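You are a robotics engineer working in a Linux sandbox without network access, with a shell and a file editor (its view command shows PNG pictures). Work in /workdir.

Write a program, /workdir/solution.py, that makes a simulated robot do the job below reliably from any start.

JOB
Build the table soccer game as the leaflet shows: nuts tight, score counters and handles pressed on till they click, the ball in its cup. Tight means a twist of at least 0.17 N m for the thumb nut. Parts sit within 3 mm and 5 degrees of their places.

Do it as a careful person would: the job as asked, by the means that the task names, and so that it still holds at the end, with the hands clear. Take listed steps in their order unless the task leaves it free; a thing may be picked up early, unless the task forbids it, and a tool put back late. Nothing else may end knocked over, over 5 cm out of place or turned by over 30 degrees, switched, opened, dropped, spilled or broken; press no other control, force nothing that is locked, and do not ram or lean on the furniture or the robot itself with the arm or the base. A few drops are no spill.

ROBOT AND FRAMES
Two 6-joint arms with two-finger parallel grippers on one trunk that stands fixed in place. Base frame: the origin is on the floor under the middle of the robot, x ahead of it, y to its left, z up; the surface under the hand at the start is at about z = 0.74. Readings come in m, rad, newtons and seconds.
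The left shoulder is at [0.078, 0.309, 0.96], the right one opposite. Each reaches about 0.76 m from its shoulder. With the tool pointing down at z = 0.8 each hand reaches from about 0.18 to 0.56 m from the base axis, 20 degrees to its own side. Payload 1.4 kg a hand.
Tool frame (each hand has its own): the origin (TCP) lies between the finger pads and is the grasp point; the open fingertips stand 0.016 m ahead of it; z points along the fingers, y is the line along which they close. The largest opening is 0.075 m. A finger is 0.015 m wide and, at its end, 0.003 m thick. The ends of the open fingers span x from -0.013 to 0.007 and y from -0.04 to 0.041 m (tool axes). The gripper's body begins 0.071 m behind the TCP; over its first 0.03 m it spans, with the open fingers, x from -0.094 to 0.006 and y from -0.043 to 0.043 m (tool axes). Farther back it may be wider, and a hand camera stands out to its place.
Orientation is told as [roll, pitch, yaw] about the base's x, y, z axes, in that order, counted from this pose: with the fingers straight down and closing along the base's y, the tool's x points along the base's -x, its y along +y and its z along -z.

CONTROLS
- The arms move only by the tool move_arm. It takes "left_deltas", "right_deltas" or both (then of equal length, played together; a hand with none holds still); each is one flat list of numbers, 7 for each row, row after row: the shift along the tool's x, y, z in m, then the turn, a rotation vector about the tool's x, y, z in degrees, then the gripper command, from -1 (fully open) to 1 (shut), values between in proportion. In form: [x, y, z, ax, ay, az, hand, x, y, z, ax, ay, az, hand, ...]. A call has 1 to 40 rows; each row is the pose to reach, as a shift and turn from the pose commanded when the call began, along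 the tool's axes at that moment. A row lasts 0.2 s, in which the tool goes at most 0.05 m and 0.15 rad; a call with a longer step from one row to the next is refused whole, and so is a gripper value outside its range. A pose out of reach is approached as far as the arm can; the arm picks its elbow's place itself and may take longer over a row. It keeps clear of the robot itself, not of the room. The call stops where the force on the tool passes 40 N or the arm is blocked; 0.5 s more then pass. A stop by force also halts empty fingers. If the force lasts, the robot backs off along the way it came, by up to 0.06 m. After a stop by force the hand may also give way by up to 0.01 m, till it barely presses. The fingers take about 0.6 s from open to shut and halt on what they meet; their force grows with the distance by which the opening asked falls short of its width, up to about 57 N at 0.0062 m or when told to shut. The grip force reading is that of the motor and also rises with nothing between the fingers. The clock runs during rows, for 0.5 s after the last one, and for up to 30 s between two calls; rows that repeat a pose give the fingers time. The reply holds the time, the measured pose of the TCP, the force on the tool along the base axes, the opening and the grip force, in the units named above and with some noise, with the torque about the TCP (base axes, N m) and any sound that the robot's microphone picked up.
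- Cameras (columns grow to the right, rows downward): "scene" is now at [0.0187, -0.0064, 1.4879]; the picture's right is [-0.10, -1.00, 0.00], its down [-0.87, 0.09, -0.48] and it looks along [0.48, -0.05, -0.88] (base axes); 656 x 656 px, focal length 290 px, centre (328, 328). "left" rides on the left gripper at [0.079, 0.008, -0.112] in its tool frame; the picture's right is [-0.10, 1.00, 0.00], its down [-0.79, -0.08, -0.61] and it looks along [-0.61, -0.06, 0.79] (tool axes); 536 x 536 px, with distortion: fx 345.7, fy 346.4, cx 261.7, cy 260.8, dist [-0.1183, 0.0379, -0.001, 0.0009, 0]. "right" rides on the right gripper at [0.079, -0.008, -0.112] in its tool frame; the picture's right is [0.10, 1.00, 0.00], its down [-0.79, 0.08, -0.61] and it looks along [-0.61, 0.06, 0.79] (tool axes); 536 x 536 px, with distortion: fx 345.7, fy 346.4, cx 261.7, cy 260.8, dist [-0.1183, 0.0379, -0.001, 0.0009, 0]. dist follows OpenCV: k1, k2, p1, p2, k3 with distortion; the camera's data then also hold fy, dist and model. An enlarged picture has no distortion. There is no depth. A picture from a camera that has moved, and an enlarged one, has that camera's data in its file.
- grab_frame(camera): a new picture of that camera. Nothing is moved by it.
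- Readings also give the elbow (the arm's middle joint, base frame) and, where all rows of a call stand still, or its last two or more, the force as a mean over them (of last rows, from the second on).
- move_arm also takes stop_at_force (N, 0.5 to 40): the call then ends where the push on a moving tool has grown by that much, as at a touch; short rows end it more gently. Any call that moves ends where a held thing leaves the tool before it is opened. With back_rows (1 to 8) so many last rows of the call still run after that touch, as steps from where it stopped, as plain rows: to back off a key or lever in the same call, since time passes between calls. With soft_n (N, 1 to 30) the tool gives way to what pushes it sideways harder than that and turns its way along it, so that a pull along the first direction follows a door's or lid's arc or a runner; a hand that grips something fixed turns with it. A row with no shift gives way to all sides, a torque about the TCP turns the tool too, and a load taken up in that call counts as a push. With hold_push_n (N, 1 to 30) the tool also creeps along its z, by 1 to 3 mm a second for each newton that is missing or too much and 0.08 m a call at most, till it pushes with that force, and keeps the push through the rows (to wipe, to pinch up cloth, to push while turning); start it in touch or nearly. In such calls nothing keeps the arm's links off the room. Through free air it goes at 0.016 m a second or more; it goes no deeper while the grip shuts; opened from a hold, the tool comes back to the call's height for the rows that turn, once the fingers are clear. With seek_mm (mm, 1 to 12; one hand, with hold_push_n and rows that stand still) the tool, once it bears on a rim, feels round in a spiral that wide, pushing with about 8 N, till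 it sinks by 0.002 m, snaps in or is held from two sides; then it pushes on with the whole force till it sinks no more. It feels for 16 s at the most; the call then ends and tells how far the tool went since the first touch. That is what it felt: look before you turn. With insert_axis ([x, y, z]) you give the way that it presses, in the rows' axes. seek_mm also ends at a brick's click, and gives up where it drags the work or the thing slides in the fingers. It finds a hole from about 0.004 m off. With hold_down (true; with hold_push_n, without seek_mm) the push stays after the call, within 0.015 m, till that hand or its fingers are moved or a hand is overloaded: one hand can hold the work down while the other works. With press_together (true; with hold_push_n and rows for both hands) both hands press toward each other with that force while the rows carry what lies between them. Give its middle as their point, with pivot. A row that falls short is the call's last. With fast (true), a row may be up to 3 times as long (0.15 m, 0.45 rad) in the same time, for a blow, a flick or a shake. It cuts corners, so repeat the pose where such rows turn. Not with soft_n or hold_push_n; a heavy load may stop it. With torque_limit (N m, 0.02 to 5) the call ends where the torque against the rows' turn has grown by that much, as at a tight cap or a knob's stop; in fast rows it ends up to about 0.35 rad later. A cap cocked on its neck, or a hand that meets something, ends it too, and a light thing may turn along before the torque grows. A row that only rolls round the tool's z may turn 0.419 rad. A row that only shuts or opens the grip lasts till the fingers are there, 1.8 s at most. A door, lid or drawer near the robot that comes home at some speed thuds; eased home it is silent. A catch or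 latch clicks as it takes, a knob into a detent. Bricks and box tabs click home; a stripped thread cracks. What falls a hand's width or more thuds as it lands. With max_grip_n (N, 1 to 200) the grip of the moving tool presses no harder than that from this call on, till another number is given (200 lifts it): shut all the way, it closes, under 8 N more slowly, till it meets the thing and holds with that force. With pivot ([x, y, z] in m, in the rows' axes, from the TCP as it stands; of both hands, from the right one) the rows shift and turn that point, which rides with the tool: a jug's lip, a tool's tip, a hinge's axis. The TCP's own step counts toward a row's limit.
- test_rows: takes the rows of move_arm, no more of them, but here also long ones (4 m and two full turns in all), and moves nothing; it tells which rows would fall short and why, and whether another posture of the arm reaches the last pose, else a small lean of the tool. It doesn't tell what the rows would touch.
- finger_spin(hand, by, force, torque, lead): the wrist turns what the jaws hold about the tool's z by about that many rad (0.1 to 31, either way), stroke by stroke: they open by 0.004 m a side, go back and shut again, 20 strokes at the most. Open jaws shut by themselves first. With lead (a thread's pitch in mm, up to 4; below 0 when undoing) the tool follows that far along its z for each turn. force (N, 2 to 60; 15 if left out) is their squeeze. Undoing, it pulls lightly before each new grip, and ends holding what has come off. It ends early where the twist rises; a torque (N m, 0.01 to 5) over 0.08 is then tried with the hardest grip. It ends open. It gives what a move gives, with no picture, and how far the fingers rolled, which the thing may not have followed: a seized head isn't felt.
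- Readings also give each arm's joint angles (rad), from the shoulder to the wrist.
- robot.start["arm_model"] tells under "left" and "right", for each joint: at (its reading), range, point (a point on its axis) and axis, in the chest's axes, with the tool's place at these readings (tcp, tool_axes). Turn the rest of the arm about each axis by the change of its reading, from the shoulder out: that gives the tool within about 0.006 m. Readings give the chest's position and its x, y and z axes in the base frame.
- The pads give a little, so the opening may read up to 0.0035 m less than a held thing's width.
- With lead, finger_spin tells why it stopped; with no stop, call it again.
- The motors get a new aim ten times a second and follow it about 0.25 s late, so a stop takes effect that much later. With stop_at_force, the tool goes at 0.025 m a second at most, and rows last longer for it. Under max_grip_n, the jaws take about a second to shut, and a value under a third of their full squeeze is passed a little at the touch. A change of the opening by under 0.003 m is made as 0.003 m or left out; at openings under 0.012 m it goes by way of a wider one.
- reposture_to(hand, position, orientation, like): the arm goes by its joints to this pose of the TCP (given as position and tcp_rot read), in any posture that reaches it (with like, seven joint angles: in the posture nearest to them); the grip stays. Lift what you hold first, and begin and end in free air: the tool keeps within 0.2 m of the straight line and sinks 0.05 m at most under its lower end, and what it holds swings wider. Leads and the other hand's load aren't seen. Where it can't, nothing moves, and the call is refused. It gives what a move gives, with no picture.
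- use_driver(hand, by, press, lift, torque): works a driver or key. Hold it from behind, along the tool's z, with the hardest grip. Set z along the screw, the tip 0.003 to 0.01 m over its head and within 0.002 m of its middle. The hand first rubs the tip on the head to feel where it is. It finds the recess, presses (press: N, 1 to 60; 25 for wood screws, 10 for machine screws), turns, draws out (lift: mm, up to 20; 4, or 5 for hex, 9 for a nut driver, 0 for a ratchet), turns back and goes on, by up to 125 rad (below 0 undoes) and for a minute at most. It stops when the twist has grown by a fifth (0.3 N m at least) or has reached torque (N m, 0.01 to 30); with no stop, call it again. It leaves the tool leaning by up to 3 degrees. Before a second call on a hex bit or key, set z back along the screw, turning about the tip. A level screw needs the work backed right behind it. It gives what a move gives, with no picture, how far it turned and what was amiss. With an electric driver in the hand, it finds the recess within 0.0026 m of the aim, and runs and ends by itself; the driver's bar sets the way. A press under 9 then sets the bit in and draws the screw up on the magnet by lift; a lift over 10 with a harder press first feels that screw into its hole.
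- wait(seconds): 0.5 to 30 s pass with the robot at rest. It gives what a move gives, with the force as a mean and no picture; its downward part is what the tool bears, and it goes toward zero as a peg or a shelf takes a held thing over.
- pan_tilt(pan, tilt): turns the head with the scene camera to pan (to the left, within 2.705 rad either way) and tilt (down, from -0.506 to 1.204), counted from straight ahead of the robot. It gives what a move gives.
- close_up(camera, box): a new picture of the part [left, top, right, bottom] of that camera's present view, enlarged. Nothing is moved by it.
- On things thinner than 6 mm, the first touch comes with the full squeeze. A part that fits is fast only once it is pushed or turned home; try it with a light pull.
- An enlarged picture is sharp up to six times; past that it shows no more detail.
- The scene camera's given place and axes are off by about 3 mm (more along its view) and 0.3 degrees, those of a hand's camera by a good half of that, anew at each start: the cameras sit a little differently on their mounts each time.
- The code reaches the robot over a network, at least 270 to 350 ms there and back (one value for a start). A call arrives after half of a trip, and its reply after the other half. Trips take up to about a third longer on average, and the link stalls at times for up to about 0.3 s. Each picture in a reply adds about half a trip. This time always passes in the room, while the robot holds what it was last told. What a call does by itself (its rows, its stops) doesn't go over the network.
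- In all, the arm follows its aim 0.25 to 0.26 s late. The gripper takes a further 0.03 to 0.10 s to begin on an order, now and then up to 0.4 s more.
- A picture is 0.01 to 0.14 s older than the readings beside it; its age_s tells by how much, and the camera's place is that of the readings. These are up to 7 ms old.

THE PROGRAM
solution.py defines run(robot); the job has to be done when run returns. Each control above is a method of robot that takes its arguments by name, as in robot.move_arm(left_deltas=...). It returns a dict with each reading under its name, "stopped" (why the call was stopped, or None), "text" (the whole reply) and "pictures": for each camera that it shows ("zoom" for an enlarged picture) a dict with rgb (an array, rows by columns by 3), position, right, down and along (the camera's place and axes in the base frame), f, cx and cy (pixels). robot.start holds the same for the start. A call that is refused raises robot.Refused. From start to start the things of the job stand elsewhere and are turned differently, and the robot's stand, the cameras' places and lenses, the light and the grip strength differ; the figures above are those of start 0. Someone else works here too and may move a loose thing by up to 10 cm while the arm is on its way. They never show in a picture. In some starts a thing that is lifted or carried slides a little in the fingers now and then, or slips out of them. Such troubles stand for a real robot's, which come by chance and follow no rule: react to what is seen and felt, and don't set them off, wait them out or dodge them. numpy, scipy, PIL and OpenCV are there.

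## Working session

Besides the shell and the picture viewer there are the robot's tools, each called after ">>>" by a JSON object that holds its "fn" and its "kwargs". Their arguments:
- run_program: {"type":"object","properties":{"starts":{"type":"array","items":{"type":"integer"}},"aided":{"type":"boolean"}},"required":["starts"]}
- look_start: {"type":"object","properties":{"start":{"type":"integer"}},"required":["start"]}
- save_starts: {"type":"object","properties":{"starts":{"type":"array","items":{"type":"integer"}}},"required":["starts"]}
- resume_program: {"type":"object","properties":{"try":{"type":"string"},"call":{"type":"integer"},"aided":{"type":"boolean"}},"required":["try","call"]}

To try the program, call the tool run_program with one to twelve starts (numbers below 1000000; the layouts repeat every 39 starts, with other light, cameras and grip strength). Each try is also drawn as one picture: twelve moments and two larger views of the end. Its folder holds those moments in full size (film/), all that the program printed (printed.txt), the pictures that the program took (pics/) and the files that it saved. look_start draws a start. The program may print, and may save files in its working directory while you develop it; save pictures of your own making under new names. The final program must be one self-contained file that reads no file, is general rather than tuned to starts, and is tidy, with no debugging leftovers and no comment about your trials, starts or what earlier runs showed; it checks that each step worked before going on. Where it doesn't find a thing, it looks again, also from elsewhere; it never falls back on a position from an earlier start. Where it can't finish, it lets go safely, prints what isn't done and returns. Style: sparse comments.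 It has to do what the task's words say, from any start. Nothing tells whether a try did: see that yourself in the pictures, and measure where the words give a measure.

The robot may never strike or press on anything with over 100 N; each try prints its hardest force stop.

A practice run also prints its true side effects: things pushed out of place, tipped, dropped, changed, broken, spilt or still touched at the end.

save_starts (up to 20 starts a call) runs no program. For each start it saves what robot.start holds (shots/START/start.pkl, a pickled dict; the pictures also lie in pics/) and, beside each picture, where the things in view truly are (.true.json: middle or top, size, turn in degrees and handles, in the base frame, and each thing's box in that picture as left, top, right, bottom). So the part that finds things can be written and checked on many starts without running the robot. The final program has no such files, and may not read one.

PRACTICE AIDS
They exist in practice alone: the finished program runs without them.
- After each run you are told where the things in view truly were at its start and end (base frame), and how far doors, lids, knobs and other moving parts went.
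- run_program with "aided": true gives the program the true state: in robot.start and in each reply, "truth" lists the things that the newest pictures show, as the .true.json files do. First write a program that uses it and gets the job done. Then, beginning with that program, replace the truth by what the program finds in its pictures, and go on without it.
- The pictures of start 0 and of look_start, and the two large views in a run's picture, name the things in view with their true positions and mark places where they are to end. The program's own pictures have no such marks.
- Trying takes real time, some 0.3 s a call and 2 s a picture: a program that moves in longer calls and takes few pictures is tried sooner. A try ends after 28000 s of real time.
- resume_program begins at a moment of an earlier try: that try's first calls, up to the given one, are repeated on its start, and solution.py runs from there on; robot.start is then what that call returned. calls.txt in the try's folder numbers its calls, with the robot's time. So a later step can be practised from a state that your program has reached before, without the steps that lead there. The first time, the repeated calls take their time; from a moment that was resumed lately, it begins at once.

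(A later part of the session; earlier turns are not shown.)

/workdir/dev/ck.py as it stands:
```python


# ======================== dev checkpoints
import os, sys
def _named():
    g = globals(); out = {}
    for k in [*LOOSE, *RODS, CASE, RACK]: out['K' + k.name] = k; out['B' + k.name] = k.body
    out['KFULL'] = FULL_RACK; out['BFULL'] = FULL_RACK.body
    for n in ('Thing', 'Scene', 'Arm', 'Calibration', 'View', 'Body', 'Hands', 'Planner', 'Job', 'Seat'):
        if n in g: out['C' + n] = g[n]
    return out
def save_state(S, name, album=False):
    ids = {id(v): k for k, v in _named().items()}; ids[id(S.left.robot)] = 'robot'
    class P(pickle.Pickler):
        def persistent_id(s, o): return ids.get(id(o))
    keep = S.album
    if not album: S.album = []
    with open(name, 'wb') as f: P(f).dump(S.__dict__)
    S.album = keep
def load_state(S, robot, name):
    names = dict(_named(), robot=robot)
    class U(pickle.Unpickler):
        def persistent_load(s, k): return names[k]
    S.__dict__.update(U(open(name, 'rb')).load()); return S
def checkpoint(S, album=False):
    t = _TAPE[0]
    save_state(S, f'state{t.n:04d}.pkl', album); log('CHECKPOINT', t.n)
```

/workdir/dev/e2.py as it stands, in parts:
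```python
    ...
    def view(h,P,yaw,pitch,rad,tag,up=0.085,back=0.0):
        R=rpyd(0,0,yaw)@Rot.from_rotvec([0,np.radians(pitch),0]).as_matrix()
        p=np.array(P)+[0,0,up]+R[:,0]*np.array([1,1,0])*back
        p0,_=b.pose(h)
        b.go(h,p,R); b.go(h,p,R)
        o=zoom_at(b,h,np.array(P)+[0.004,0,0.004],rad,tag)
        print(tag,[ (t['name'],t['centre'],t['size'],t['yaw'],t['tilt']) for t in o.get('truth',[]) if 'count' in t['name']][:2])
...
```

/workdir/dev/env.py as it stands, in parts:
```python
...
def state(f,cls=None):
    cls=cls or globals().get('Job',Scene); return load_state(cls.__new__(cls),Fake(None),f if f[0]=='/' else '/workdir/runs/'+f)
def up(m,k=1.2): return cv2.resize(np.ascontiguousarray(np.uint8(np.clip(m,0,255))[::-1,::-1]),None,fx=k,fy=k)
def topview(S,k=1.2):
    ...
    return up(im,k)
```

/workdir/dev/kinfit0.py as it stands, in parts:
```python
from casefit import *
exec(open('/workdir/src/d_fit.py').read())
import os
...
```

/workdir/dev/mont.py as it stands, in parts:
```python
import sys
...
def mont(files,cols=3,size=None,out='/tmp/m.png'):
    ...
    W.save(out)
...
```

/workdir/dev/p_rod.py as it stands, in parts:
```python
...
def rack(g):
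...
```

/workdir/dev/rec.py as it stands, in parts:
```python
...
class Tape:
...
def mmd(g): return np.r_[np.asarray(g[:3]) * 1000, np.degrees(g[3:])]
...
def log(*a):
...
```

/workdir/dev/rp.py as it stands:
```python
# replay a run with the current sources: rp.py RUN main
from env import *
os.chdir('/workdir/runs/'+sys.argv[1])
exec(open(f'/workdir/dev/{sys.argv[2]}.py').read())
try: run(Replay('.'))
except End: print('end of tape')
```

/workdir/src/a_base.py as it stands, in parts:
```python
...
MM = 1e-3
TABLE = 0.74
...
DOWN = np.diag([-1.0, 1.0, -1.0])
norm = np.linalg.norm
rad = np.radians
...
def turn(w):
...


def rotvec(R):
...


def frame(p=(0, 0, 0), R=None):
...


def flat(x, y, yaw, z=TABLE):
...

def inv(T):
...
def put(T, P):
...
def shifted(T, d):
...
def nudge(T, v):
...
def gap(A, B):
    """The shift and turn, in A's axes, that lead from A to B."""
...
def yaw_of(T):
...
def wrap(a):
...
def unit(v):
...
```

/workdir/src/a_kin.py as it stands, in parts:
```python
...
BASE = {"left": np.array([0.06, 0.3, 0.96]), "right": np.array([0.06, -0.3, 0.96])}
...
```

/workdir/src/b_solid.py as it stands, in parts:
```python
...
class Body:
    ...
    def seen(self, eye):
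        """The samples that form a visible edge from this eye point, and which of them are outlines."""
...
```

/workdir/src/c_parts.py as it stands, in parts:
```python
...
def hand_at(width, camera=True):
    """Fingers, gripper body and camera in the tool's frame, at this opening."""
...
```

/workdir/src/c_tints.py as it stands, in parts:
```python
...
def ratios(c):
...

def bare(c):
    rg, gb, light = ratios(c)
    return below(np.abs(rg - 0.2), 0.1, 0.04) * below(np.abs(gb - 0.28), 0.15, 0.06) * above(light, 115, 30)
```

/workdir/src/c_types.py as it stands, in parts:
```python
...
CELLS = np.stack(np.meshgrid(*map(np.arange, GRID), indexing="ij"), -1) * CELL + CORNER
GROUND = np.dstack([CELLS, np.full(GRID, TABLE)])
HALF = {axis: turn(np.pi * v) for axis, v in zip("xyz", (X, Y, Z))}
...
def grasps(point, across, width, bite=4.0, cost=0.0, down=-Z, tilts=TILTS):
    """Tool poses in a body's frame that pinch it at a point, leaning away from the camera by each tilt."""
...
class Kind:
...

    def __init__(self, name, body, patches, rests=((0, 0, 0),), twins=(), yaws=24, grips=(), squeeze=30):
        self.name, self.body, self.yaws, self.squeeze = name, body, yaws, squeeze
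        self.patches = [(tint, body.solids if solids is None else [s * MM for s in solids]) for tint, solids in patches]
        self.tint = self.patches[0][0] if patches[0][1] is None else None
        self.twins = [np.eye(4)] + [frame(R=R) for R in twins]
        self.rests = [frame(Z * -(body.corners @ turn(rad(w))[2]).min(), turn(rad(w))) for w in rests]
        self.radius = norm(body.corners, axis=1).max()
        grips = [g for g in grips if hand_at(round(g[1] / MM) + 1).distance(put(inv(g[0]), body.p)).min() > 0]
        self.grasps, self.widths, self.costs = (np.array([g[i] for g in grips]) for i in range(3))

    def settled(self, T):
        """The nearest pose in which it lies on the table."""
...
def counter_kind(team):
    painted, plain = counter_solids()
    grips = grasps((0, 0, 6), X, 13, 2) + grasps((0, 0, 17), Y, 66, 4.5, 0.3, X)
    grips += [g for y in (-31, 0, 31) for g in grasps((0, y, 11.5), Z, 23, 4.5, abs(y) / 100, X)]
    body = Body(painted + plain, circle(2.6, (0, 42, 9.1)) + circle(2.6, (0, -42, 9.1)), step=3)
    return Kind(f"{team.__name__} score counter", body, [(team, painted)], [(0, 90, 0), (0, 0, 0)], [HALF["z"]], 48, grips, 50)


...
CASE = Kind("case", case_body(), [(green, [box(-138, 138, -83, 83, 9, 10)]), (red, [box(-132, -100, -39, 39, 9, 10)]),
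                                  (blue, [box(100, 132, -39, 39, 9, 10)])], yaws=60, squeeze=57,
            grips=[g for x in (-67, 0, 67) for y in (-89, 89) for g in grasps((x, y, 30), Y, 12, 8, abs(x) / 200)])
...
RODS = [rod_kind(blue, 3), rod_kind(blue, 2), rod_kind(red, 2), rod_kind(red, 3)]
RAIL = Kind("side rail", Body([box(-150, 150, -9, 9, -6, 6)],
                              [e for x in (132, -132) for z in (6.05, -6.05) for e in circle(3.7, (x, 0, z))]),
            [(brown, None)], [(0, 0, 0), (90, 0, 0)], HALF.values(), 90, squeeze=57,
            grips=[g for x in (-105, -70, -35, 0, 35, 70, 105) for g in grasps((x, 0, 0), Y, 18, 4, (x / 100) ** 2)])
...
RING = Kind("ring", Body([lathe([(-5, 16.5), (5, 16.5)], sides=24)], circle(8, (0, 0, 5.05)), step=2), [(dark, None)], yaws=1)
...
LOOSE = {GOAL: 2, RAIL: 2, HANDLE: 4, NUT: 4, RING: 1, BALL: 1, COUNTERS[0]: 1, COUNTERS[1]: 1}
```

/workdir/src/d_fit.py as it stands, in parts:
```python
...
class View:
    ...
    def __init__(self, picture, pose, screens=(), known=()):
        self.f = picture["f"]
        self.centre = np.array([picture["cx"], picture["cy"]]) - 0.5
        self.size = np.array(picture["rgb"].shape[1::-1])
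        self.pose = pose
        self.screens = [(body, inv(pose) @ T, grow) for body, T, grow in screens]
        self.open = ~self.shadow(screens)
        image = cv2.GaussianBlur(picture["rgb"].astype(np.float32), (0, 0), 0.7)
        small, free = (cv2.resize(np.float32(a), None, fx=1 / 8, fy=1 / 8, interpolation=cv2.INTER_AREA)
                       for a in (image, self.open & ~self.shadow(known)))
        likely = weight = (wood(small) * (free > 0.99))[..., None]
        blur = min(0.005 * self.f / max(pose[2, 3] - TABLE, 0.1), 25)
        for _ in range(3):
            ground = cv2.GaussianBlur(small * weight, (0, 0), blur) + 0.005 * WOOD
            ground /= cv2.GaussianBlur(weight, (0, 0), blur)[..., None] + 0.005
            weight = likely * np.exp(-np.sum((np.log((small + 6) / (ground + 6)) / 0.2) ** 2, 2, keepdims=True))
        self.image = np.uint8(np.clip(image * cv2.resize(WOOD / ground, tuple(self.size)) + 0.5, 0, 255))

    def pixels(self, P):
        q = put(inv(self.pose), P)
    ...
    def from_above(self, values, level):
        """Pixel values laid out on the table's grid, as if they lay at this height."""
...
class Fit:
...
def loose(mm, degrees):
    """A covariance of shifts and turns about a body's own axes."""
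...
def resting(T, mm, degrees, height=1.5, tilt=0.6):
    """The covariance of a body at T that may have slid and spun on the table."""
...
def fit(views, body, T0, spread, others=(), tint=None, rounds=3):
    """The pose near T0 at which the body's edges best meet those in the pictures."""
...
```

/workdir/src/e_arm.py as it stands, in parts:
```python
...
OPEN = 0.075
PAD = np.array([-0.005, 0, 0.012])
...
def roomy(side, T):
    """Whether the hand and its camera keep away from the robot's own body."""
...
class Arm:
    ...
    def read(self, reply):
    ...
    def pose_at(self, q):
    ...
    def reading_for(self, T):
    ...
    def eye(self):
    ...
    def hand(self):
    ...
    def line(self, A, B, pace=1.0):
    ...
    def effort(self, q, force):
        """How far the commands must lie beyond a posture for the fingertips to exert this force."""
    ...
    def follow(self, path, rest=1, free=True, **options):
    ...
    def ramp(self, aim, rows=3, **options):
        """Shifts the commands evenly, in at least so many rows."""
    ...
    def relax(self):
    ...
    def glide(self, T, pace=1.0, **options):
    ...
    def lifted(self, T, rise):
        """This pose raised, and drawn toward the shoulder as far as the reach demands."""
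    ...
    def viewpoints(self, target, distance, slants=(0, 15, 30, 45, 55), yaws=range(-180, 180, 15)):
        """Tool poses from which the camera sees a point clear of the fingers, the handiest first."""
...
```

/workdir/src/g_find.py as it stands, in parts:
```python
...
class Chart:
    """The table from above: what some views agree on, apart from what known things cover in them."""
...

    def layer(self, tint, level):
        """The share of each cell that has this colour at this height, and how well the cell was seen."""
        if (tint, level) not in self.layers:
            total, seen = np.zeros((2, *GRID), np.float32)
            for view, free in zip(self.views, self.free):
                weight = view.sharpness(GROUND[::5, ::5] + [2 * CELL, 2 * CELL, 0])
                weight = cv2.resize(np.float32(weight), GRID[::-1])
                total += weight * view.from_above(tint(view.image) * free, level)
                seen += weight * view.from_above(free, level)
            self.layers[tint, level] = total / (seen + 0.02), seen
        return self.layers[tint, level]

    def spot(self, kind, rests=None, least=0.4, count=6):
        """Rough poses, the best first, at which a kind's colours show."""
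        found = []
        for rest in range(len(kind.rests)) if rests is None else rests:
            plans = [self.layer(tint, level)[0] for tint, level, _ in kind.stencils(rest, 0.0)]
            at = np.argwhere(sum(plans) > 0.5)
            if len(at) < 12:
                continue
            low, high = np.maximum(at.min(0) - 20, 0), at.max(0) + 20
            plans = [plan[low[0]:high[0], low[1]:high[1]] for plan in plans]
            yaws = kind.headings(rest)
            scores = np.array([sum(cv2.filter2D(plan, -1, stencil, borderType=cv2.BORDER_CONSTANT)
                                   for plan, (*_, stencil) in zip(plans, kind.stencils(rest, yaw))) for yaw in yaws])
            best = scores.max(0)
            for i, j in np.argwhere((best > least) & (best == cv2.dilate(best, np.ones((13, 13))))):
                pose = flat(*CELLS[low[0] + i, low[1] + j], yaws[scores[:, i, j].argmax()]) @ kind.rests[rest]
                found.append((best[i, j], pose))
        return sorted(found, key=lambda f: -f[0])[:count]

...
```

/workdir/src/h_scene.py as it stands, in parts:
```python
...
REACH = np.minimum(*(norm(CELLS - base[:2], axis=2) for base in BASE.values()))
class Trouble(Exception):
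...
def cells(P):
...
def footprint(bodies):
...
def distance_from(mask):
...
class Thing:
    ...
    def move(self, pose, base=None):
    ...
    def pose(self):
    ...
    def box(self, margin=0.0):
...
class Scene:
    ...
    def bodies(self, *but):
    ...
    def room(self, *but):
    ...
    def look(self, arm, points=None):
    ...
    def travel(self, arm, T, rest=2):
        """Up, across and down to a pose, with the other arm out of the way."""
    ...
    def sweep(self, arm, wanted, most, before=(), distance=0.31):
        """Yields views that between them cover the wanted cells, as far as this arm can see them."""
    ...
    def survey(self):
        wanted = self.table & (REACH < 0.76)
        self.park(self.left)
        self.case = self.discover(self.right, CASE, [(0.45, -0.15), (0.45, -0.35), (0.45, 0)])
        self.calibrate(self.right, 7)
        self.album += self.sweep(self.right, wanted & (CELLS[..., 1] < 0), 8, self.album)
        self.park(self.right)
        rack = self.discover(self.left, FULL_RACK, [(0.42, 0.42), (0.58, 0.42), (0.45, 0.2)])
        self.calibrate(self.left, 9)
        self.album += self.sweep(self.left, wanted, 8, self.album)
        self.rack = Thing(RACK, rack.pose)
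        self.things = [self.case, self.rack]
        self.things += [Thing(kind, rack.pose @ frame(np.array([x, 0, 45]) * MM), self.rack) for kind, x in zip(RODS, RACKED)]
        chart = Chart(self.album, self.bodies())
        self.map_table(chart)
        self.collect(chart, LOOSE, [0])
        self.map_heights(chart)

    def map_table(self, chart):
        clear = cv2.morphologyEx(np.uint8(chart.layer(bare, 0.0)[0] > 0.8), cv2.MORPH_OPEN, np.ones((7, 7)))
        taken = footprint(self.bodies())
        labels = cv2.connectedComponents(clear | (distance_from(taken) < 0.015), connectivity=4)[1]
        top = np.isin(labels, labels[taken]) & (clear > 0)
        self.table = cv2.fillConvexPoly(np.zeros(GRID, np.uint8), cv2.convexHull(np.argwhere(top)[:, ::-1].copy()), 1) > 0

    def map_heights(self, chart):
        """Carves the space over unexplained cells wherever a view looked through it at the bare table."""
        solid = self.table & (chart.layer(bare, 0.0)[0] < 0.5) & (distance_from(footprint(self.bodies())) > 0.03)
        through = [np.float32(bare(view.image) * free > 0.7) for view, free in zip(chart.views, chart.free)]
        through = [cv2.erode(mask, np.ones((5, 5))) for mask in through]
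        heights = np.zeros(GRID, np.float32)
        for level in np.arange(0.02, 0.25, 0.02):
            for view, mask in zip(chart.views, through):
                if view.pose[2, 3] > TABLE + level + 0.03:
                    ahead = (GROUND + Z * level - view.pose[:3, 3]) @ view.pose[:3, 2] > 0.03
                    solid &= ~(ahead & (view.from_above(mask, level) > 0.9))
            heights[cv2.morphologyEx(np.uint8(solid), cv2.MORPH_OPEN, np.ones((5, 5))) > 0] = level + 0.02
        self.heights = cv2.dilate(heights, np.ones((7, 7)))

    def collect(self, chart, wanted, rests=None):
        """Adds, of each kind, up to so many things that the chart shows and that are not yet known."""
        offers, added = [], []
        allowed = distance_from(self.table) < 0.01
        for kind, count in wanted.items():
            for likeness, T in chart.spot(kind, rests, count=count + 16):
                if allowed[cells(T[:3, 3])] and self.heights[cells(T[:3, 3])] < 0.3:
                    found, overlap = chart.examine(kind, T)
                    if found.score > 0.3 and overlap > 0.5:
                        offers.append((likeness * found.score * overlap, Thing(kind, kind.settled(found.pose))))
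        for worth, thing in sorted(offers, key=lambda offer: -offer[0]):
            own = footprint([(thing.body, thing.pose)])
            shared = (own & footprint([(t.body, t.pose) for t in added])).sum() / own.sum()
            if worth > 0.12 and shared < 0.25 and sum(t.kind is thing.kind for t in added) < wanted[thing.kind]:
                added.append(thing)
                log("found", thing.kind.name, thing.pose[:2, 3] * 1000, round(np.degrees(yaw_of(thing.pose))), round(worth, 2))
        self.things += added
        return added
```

View /tmp/m.png

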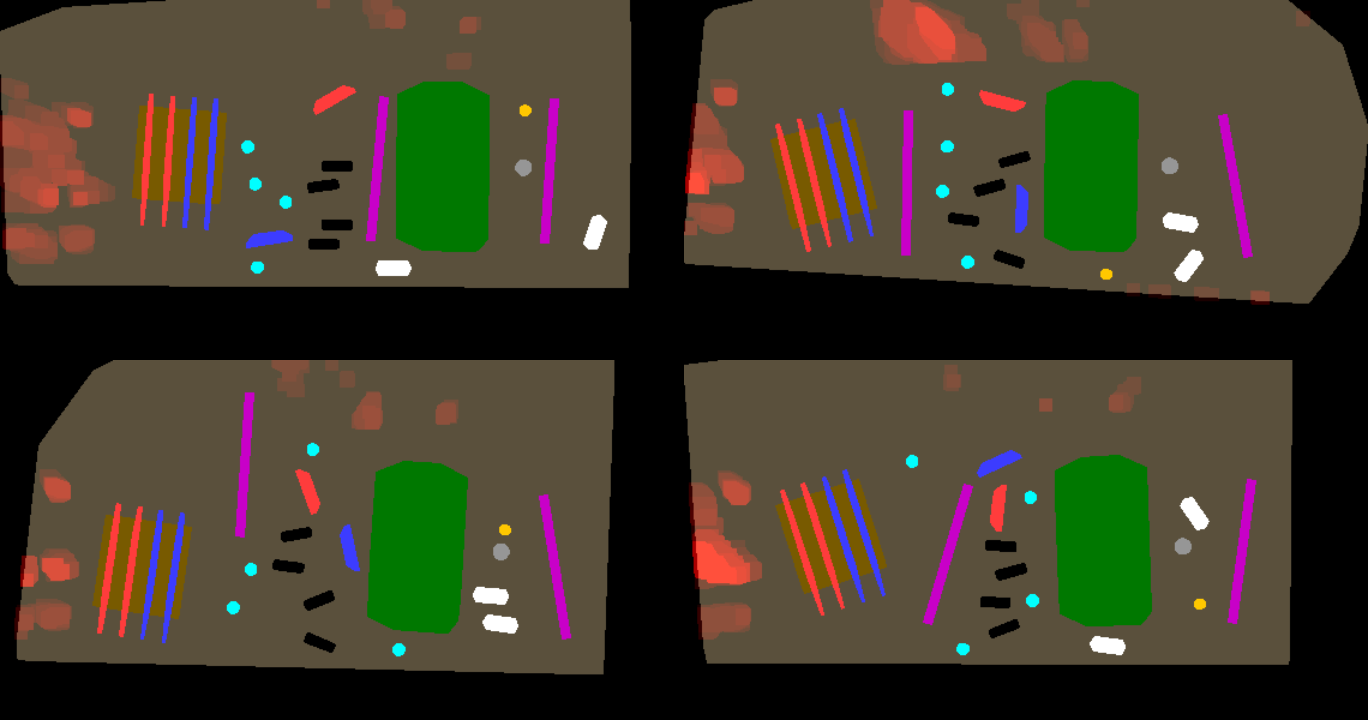

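```bash
cd /workdir && python3 - <<'E'
p='src/d_fit.py'; s=open(p).read()
s=s.replace("0.5, 0, 255))\n","0.5, 0, 255))\n        self.bare = bare(image, self.image)\n",1)
open(p,'w').write(s)
p='src/c_tints.py'; s=open(p).read()
s=s[:s.index('def bare')]+'''def bare(raw, levelled):
    (rg, gb, light), (raw_rg, raw_gb, raw_light) = ratios(levelled), ratios(raw)
    return (np.abs(rg - 0.2) < 0.1) & (np.abs(gb - 0.28) < 0.15) & (light > 115) & (raw_rg + raw_gb > 0.23) & (raw_light > 90)


'''
open(p,'w').write(s)
p='src/g_find.py'; s=open(p).read()
s=s.replace("view.from_above(tint(view.image) * free, level)","view.from_above((tint(view.image) if tint else view.bare) * free, level)")
s=s.replace('''The share of each cell that has this colour at this height, and how well the cell was seen."""''','''How much of each cell has this colour at this height; with no colour, how much is bare."""''')
s=s.replace("def layer(self, tint, level):","def layer(self, tint=None, level=0.0):")
s=s.replace("total / (seen + 0.02), seen","total / (seen + 0.02)").replace("self.layer(tint, level)[0]","self.layer(tint, level)")
open(p,'w').write(s)
p='src/h_scene.py'; s=open(p).read()
s=s.replace("chart.layer(bare, 0.0)[0] > 0.8","chart.layer() > 0.7").replace("chart.layer(bare, 0.0)[0] < 0.5","chart.layer() < 0.4")
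s=s.replace('''        through = [np.float32(bare(view.image) * free > 0.7) for view, free in zip(chart.views, chart.free)]
        through = [cv2.erode(mask, np.ones((5, 5))) for mask in through]
''','''        through = [cv2.erode(np.uint8(view.bare & free), np.ones((5, 5))) for view, free in zip(chart.views, chart.free)]
''')
open(p,'w').write(s)
E
cd dev; for k in 0 1 5 8; do OMP_NUM_THREADS=1 python3 rp.py 016_start$k x3 | wc -l ; done; OMP_NUM_THREADS=1 python3 -c "
from env import *
ims=[]
for f in sorted(glob.glob('/workdir/runs/016*/state*')):
    S=state(f); ims+=[topview(S),up(np.dstack([Chart(S.album,S.bodies()).layer()*255]*3))]
mont(ims,2)"
```

```text
17
17
17
17
```

View /tmp/m.png

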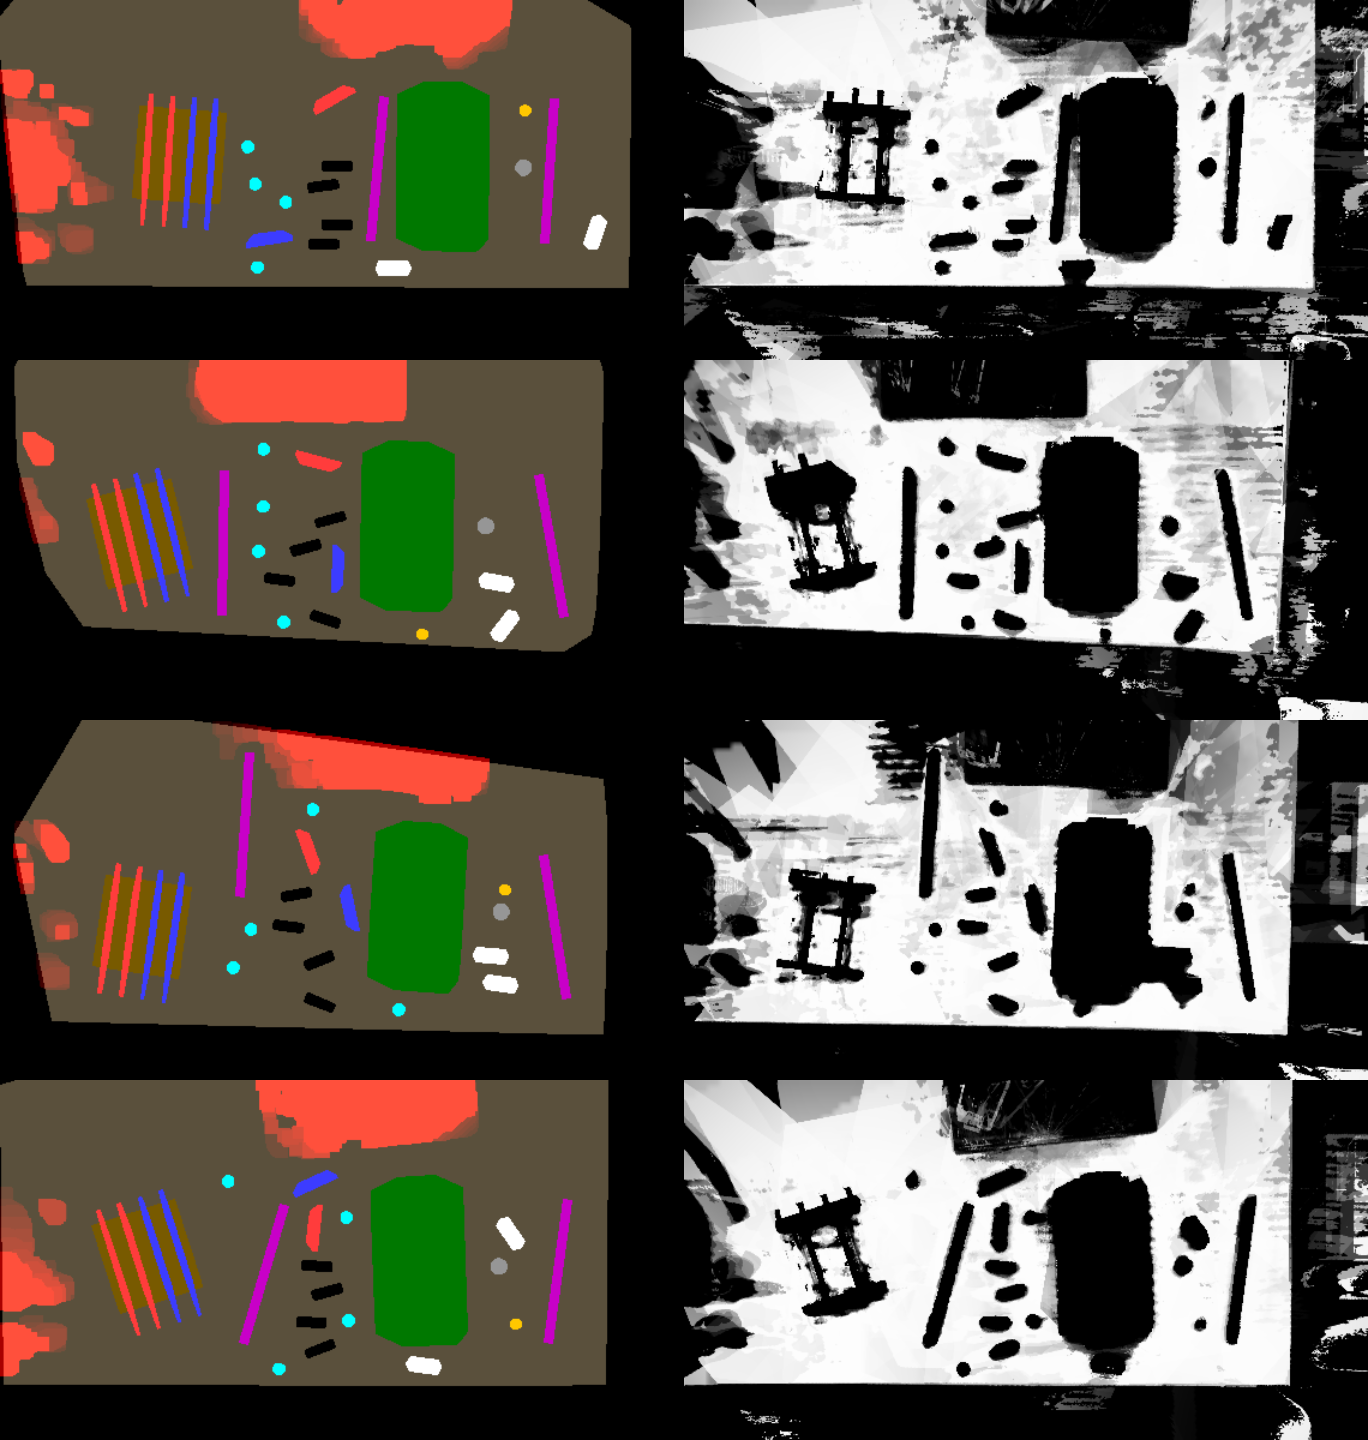

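```bash
cd /workdir && python3 - <<'E'
p='src/h_scene.py'; s=open(p).read()
s=s.replace('''        solid = self.table & (chart.layer() < 0.4) & (distance_from(footprint(self.bodies())) > 0.03)
''','''        x, y = np.moveaxis(CELLS, -1, 0)
        margins = (x > 0.64) & (y > -0.45) | (x > 0.28) & (y > self.rack.pose[1, 3])
        solid = margins & (chart.layer() < 0.4) & (distance_from(footprint(self.bodies())) > 0.03)
''')
s=s.replace(" and self.heights[cells(T[:3, 3])] < 0.3:",":")
s=s.replace('''        self.collect(chart, LOOSE, [0])
        self.map_heights(chart)
''','''        self.collect(chart, LOOSE, [0])
        self.map_heights(chart)
        for thing in self.things:
            if not thing.faced:
                log("unfaced", thing.kind.name)
''' if False else '''        self.collect(chart, LOOSE, [0])
        self.map_heights(chart)
''')
open(p,'w').write(s)
p='src/c_types.py'; s=open(p).read()
s=s.replace("yaws=24, grips=(), squeeze=30):","yaws=24, grips=(), squeeze=30, poises=((0, 0, 0),)):")
s=s.replace("        self.rests = [frame(Z * -(body.corners @ turn(rad(w))[2]).min(), turn(rad(w))) for w in rests]\n",
"        self.rests, self.poises = ([frame(Z * -(body.corners @ turn(rad(w))[2]).min(), turn(rad(w))) for w in turns]\n                                   for turns in (rests, poises))\n")
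s=s.replace('''[HALF["z"]], 48, grips, 50)''','''[HALF["z"]], 48, grips, 50,
                [(0, lean, 0) for lean in (0, 90, 7, 15)])''')
open(p,'w').write(s)
E
cat > src/i_plan.py <<'E'
# ---------------------------------------------------------------- choosing grips and stopovers

class Hop:
    """One carry: the hand, its pose on the thing, where the thing goes, and the openings at either end."""

    def __init__(self, arm, grasp, width, openings, pose, last):
        self.arm, self.grasp, self.width, self.openings, self.pose, self.last = arm, grasp, width, openings, pose, last


def tilt_of(T):
    return np.degrees(np.arccos(np.clip(-T[..., 2, 2], -1, 1)))


def efforts(arms, kind, poses):
    """For each pose of a thing, and each arm and grip in turn: how awkward that is, or inf."""
    costs = np.full((len(poses), len(arms), len(kind.grasps)), np.inf, np.float32)
    lowest = np.array([put(G, hand_at(round(width / MM) + 6).corners) for G, width in zip(kind.grasps, kind.widths)])
    attitudes, group = np.unique(np.round(poses[:, 2], 4) + 0.0, axis=0, return_inverse=True)
    for k, up in enumerate(attitudes):
        level = np.abs(kind.grasps[:, :3, 1] @ up[:3]) < 0.1
        usable = np.flatnonzero(level & ((lowest @ up[:3]).min(1) + up[3] > TABLE + 1.2 * MM))
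        rows = np.flatnonzero(group.ravel() == k)
        for part in np.array_split(rows, 1 + len(rows) * len(usable) // 30000):
            W = poses[part, None] @ kind.grasps[usable]
            for a, arm in enumerate(arms):
                slack = arm.slack(W)
                cost = kind.costs[usable] + (tilt_of(W) / 35) ** 2 + 0.6 * np.exp(-np.maximum(slack, 0) / 0.08)
                costs[part[:, None], a, usable] = np.where((slack > 0.035) & roomy(arm.side, W), cost, np.inf)
    return costs.reshape(len(poses), -1)


def widest(room, W, width):
    """The opening with which the hand fits round a thing here, and what the lack of space costs."""
    for margin, cost in ((16, 0), (10, 0.4), (6, 1)):
        opening = min(round(width / MM) + margin, 75)
        clear = room.around(hand_at(opening), W)
        if clear > 1.5 * MM:
            return opening * MM, cost + 0.5 * (clear < 4 * MM)
    return None, np.inf


def route(arms, room, thing, ends, stops=None, lean=50):
    """The first carry on the easiest way to one of the ends, or None.

    ends: poses and their costs. stops: poses to set it down in on the way, those it then lies in, and their costs.
    """
    kind, count = thing.kind, len(ends[0])
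    stops = stops or (np.zeros((0, 4, 4)), np.zeros((0, 4, 4)), np.zeros(0))
    start = thing.pose if thing.base or kind is CASE else kind.settled(thing.pose)
    places = np.r_[[start], stops[1]], np.r_[ends[0], stops[0]]
    take, give = costs = [efforts(arms, kind, poses) for poses in places]
    give[:count][np.tile(tilt_of(places[1][:count, None] @ kind.grasps) > lean, len(arms))] = np.inf
    openings = {}
    while len(openings) < 2500:
        value = np.r_[ends[1], np.full(len(stops[2]), np.inf)].astype(np.float32)
        for _ in range(5 if len(stops[2]) else 1):
            onward = give + value[:, None]
            total = take + onward.min(0) + 2
            value[count:] = total[1:].min(1) + stops[2]
        if np.isinf(total[0].min()):
            return None
        chain, at = [], 0
        while not chain or at > 0:
            grip = total[at].argmin()
            to = onward[:, grip].argmin()
            chain += [(0, at, grip), (1, to, grip)]
            at = to - count + 1
        worse = 0
        for key in chain:
            if key not in openings:
                side, node, grip = key
                g = grip % len(kind.grasps)
                openings[key], extra = widest(room, places[side][node] @ kind.grasps[g], kind.widths[g])
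                costs[side][node, grip] += extra
                worse += extra
        if not worse:
            _, to, grip = chain[1]
            a, g = divmod(grip, len(kind.grasps))
            log("route", kind.name, len(chain) // 2, "hops", round(float(total[0].min()), 1), arms[a].side, len(openings), "checks", places[1][to][:2, 3] * 1000,
                "tilts", tilt_of(start @ kind.grasps[g]).round(), tilt_of(places[1][to] @ kind.grasps[g]).round())
            return Hop(arms[a], kind.grasps[g], kind.widths[g], [openings[key] for key in chain[:2]], places[1][to], to < count)


def free_spots(kind, taken):
    """Ways to set a thing down clear of the taken cells: as placed, as it then lies, and how cramped."""
    space, rng = distance_from(taken), np.random.default_rng(0)
    P = GROUND[48:190:6, 70:440:6].reshape(-1, 3)
    P = P[space[cells(P)] > 0.015]
    outline = kind.body.p[::max(len(kind.body.p) // 60, 1)]
    placed = np.array([flat(0, 0, rad(yaw), 0) @ poise for yaw in range(0, 360, 15) for poise in kind.poises])
    lying = np.array([shifted(kind.settled(T), -Z * TABLE) for T in placed])
    way, at = rng.integers(len(placed), size=20000), rng.integers(len(P), size=20000)
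    clear = space[cells(np.array([put(T, outline) for T in lying])[way] + P[at, None])].min(1)
    best = np.argsort(-np.minimum(clear, 0.04) - 0.025 * rng.random(len(clear)))[:160000 // len(kind.grasps)]
    best = best[clear[best] > 0.012]
    placed, lying = placed[way[best]], lying[way[best]]
    placed[:, :3, 3] += P[at[best]]
    lying[:, :3, 3] += P[at[best]]
    return placed, lying, np.maximum(0.04 - clear[best], 0) * 40 + 3 * norm(placed[:, 2, :3] - lying[:, 2, :3], axis=1)


E
cat > src/j_hands.py <<'E'
# ---------------------------------------------------------------- handling things

class Hands(Scene):
    """Finding, taking, carrying and setting down."""

    def taken(self, *but):
        return footprint(self.bodies(*but)) | ~self.table | (self.heights > 0)

    def measure(self, thing, view, spread, tint=None):
        others = self.bodies(thing, *(t for t in self.things if t.base is thing and thing.kind is not CASE))
        found = fit([view], thing.body, thing.pose, spread, others, tint)
        log("  fit", thing.kind.name, mmd(gap(thing.pose, found.pose)), round(found.score, 2), round(found.count))
        return found

    def check(self, thing, arm):
        """Whether a thing on the table shows about where it should; its pose is then corrected."""
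        view = self.look(arm, thing.box(0.02))
        for mm in (3, 10):
            found = self.measure(thing, view, resting(thing.pose, mm, mm * (thing.kind.yaws > 1)), thing.kind.tint)
            if found.score > 0.5:
                thing.move(found.pose, thing.base)
                return True
        return False

    def hunt(self, kind, around):
        """Searches ever farther from a point for a thing of this kind that is not yet known."""
        for radius in (0.05, 0.14, 0.3, 1.5):
            wanted = (norm(CELLS - around[:2], axis=2) < radius) & (distance_from(self.table) < 0.02) & (REACH < 0.8)
            views = []
            for arm in sorted(self.arms, key=lambda arm: norm(BASE[arm.side] - around)):
                for view in self.sweep(arm, wanted, 10, views, 0.25 if radius < 0.1 else 0.31):
                    views.append(view)
                    added = self.collect(Chart(views[-3:], self.bodies()), {kind: 1})
                    if added:
                        return added[0]
        raise Trouble(f"a {kind.name} was not found")

    def recover(self, thing):
        around = thing.pose[:3, 3]
        self.things.remove(thing)
        self.hunt(thing.kind, around)

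    def take(self, thing, hop):
        """Grips a thing. False if it lay elsewhere than thought, so that the grip has to be chosen anew."""
        arm, planned = hop.arm, thing.pose
        arm.opening = OPEN
        self.travel(arm, arm.lifted(planned @ hop.grasp, 0.06))
        if not self.check(thing, arm):
            self.recover(thing)
            return False
        if norm(thing.box() - put(planned, put(inv(thing.pose), thing.box())), axis=1).max() > 0.006:
            return False
        W = thing.pose @ hop.grasp
        arm.opening = hop.openings[0]
        arm.follow(arm.line(arm.pose, arm.lifted(W, 0.025)) + arm.line(arm.lifted(W, 0.025), shifted(W, Z * 0.008), 0.5))
        arm.glide(W, 0.2)
        miss = gap(W, arm.pose)
        log("  at grasp", mmd(miss))
        if norm(miss[:3]) > 0.0025:
            arm.glide(W, 0.2)
            log("  again", mmd(gap(W, arm.pose)))
        before = inv(arm.pose) @ thing.pose
        arm.grip(0, max_grip_n=thing.kind.squeeze)
        log("  width", arm.width * 1000, hop.width * 1000, mmd(gap(W, arm.pose)))
        if not hop.width - 0.005 < arm.width < hop.width + 0.003:
            self.let_go(arm, hop.openings[0])
            return False
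        slid = gap(np.eye(4), before @ hop.grasp) * [1, 0, 1, 0, 1, 0]
        thing.move(arm.pose @ nudge(np.eye(4), slid) @ inv(hop.grasp), arm)
        return True

    def let_go(self, arm, opening):
        arm.grip(opening)
        if norm(gap(arm.pose, arm.pose_at(arm.aim))[:3]) > 0.015:
            arm.relax()
        arm.glide(arm.lifted(arm.pose, 0.035), 0.5, rest=0)

    def feel(self, thing, view):
        """Measures how a thing sits in the hand."""
        arm = thing.base
        if arm.width < 0.002:
            raise Trouble(f"the {thing.kind.name} was dropped")
        pinch = inv(thing.local) @ frame(PAD)
        J = np.kron(np.eye(2), pinch[:3, :3])
        J[:3, 3:] = np.cross(np.eye(3), pinch[:3, 3]) @ pinch[:3, :3]
        best = Fit(thing.pose)
        for mm, degrees in ((1.5, 1), (5, 6)):
            found = self.measure(thing, view, J @ loose([mm, 1.5, mm], [0.7, degrees, 1]) @ J.T, thing.kind.tint)
            best = max(best, found, key=lambda f: f.score)
            if best.score > 0.6:
                break
        if best.score > 0.35:
            thing.move(best.pose, arm)

    def lay(self, thing, hop):
        arm = hop.arm
        self.travel(arm, arm.lifted(hop.pose @ inv(thing.local), 0.02))
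        self.feel(thing, self.look(arm, thing.box(0.005)))
        arm.glide(shifted(hop.pose @ inv(thing.local), -Z * MM), 0.25, free=False)
        log("  laid", mmd(gap(hop.pose, thing.pose)))
        thing.move(thing.kind.settled(thing.pose))
        self.let_go(arm, hop.openings[1])

    def haul(self, arm, poses, force):
        """Drags what the hand bears on; what the load holds back is added to the commands."""
        arm.ramp(arm.aim + arm.effort(arm.q, force))
        for T in poses:
            if not arm.ramp(arm.reading_for(T) + arm.aim - arm.q, 3):
                break
            log("  haul", mmd(gap(T, arm.pose)), np.degrees(arm.aim - arm.q))
        arm.relax()


E
cat > src/k_job.py <<'E'
# ---------------------------------------------------------------- the job

class Seat:
    """A part's place in the case, and how far the part slides down into it."""

    def __init__(self, kind, place, yaw, depth, lean=35):
        self.kind, self.local, self.depth, self.lean = kind, frame(np.array(place) * MM, turn(Z * rad(yaw))), depth * MM, lean
        self.thing = None


def between(A, B, t):
    return frame(A[:3, 3] + t * (B[:3, 3] - A[:3, 3]), A[:3, :3] @ turn(t * rotvec(A[:3, :3].T @ B[:3, :3])))


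class Job(Hands):
    def loose_parts(self, kind=None):
        return [t for t in self.things if t.base in (None, self.rack) and t.kind in (*LOOSE, *RODS) and kind in (None, t.kind)]

    def swept(self, T):
        return footprint([(CASE.body, between(self.case.pose, T, t)) for t in np.linspace(0, 1, 6)])

    def stand(self):
        """Where the case should stand for both arms to work on it, with the least to clear away."""
        start, offers = self.case.pose, []
        flip = np.pi * (start[0, 0] < 0)
        edge = distance_from(self.table)
        for x, y, yaw in itertools.product(np.arange(0.32, 0.42, 0.0075), np.arange(-0.25, -0.08, 0.01), rad(range(0, 45, 4))):
            T = flat(x, y, yaw)
            studs = put(T, [(0.132, 0.089, 0.085), (0.132, -0.089, 0.085)])
            radial = [turn(Z * np.arctan2(*(p - BASE["right"])[1::-1])) @ DOWN for p in studs]
            slack = min(self.right.slack(frame(p, R)) for p, R in zip(studs, radial))
            near = norm((put(T, (-0.154, 0, 0)) - BASE["right"])[:2])
            left = norm((put(T, (0.1, 0.15, 0)) - BASE["left"])[:2])
            if slack > 0.06 and near > 0.175 and left < 0.52:
                overhang = edge[cells(put(T, [(-0.144, 0.042, 0), (-0.144, -0.042, 0)]))].max()
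                offers.append((overhang * 60 + max(left - 0.47, 0) * 30 + np.exp(-slack / 0.1) + max(0.19 - near, 0) * 50, flat(x, y, yaw + flip)))
        best = np.inf, None
        for cost, T in sorted(offers, key=lambda offer: offer[0])[:250]:
            passed, final = distance_from(self.swept(T)), distance_from(footprint([(CASE.body, T)]))
            for thing in self.loose_parts():
                at = cells(put(thing.pose, thing.body.p[::4]))
                if passed[at].min() < 0.012 or final[at].min() < 0.022:
                    cost += {RING: 20, RAIL: 1.5}.get(thing.kind, 1)
            best = min(best, (cost + 0.5 * abs(wrap(yaw_of(T) - yaw_of(start))), T), key=lambda offer: offer[0])
        log("stand", best[0], best[1][:2, 3] * 1000, np.degrees(yaw_of(best[1])), len(offers))
        return best[1]

    def carry(self, thing, hop):
        if self.take(thing, hop):
            self.lay(thing, hop)

    def bring_case(self):
        T = self.stand()
        barred = (distance_from(self.swept(T)) < 0.012) | (distance_from(footprint([(CASE.body, T)])) < 0.022)
        for _ in range(20):
            in_way = [t for t in self.loose_parts() if t.kind is not RING and barred[cells(put(t.pose, t.body.p))].any()]
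            if not in_way:
                break
            thing = in_way[0]
            placed, _, costs = free_spots(thing.kind, self.taken(thing) | barred)
            hop = route(self.arms, self.room(thing), thing, (placed, costs + 2 * norm(placed[:, :2, 3] - (0.38, -0.2), axis=1)))
            self.carry(thing, hop)
        checkpoint(self)
        case = self.case
        for _ in range(3):
            hop = route([self.right], self.room(case), case, (T[None], [0]), lean=25)
            if self.take(case, hop):
                break
        arm, start = hop.arm, case.pose
        steps = int(norm(gap(start, T)[:3]) / 0.015 + abs(gap(start, T)[5]) / 0.06) + 1
        poses = [shifted(between(start, T, min(t / steps, 1)), Z * MM) @ inv(case.local) for t in range(1, steps + 3)]
        self.haul(arm, poses, 3 * unit(poses[0][:3, 3] - arm.pose[:3, 3]))
        case.move(CASE.settled(case.pose))
        self.let_go(arm, 0.03)
        self.travel(arm, arm.viewpoints(case.pose[:3, 3], 0.3)[0])
        found = self.measure(case, self.look(arm), resting(case.pose, 8, 4))
        case.move(CASE.settled(found.pose))
        log("case off", mmd(gap(T, case.pose)))
        checkpoint(self)


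E
cat > dev/x3.py <<'E'
def run(robot):
    robot = Tape(robot)
    S = Job(robot); S.survey(); checkpoint(S, True); S.bring_case()
E
cd dev; cat > t.py <<'E'
from env import *
ims=[]
for f in sorted(glob.glob('/workdir/runs/016*/state*')):
    S=state(f); t0=time.time(); T=S.stand(); print(time.time()-t0)
    barred = (distance_from(S.swept(T)) < 0.012) | (distance_from(footprint([(CASE.body, T)])) < 0.022)
    for thing in [t for t in S.loose_parts() if barred[cells(put(t.pose, t.body.p))].any()]:
        t0=time.time(); placed, _, costs = free_spots(thing.kind, S.taken(thing) | barred)
        hop = route(S.arms, S.room(thing), thing, (placed, costs + 2 * norm(placed[:, :2, 3] - (0.38, -0.2), axis=1))); print(thing.kind.name,time.time()-t0)
        if hop: thing.move(hop.pose)
    route([S.right], S.room(S.case), S.case, (T[None], [0]), lean=25)
    S.case.move(T); ims.append(topview(S))
mont(ims,2)
E
OMP_NUM_THREADS=1 python3 t.py
```

```text
stand 3.525338312125177 [ 372.5 -250. ] 28.0 134
1.2403843402862549
route case 1 hops 2.0 right 2 checks [ 372.5 -250. ] tilts 0.0 0.0
stand 4.811960790229299 [ 365. -230.] 44.0 139
1.2457070350646973
route goal 1 hops 2.7 right 2 checks [ 565. -315.] tilts 0.0 0.0
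goal 0.16898727416992188
route ball 1 hops 2.4 right 2 checks [ 475. -360.] tilts 0.0 0.0
ball 0.2538285255432129
route goal 1 hops 3.0 right 2 checks [ 505. -480.] tilts 0.0 0.0
goal 0.14632678031921387
route case 1 hops 2.0 right 2 checks [ 365. -230.] tilts 0.0 0.0
stand 3.4417612880826858 [ 342.5 -160. ] 0.0 134
1.2185649871826172
route thumb nut 1 hops 2.5 right 4 checks [ 400. -375.] tilts 0.0 0.0
thumb nut 0.2679460048675537
route goal 1 hops 2.7 right 4 checks [ 565. -330.] tilts 0.0 0.0
goal 0.1945958137512207
route case 1 hops 2.0 right 2 checks [ 342.5 -160. ] tilts 0.0 0.0
stand 2.2134373894730484 [ 365. -170.] 24.000000000000004 146
1.2543599605560303
route goal 1 hops 2.7 right 2 checks [ 295. -480.] tilts 0.0 0.0
goal 0.17866897583007812
route case 1 hops 2.0 right 2 checks [ 365. -170.] tilts 0.0 0.0
```

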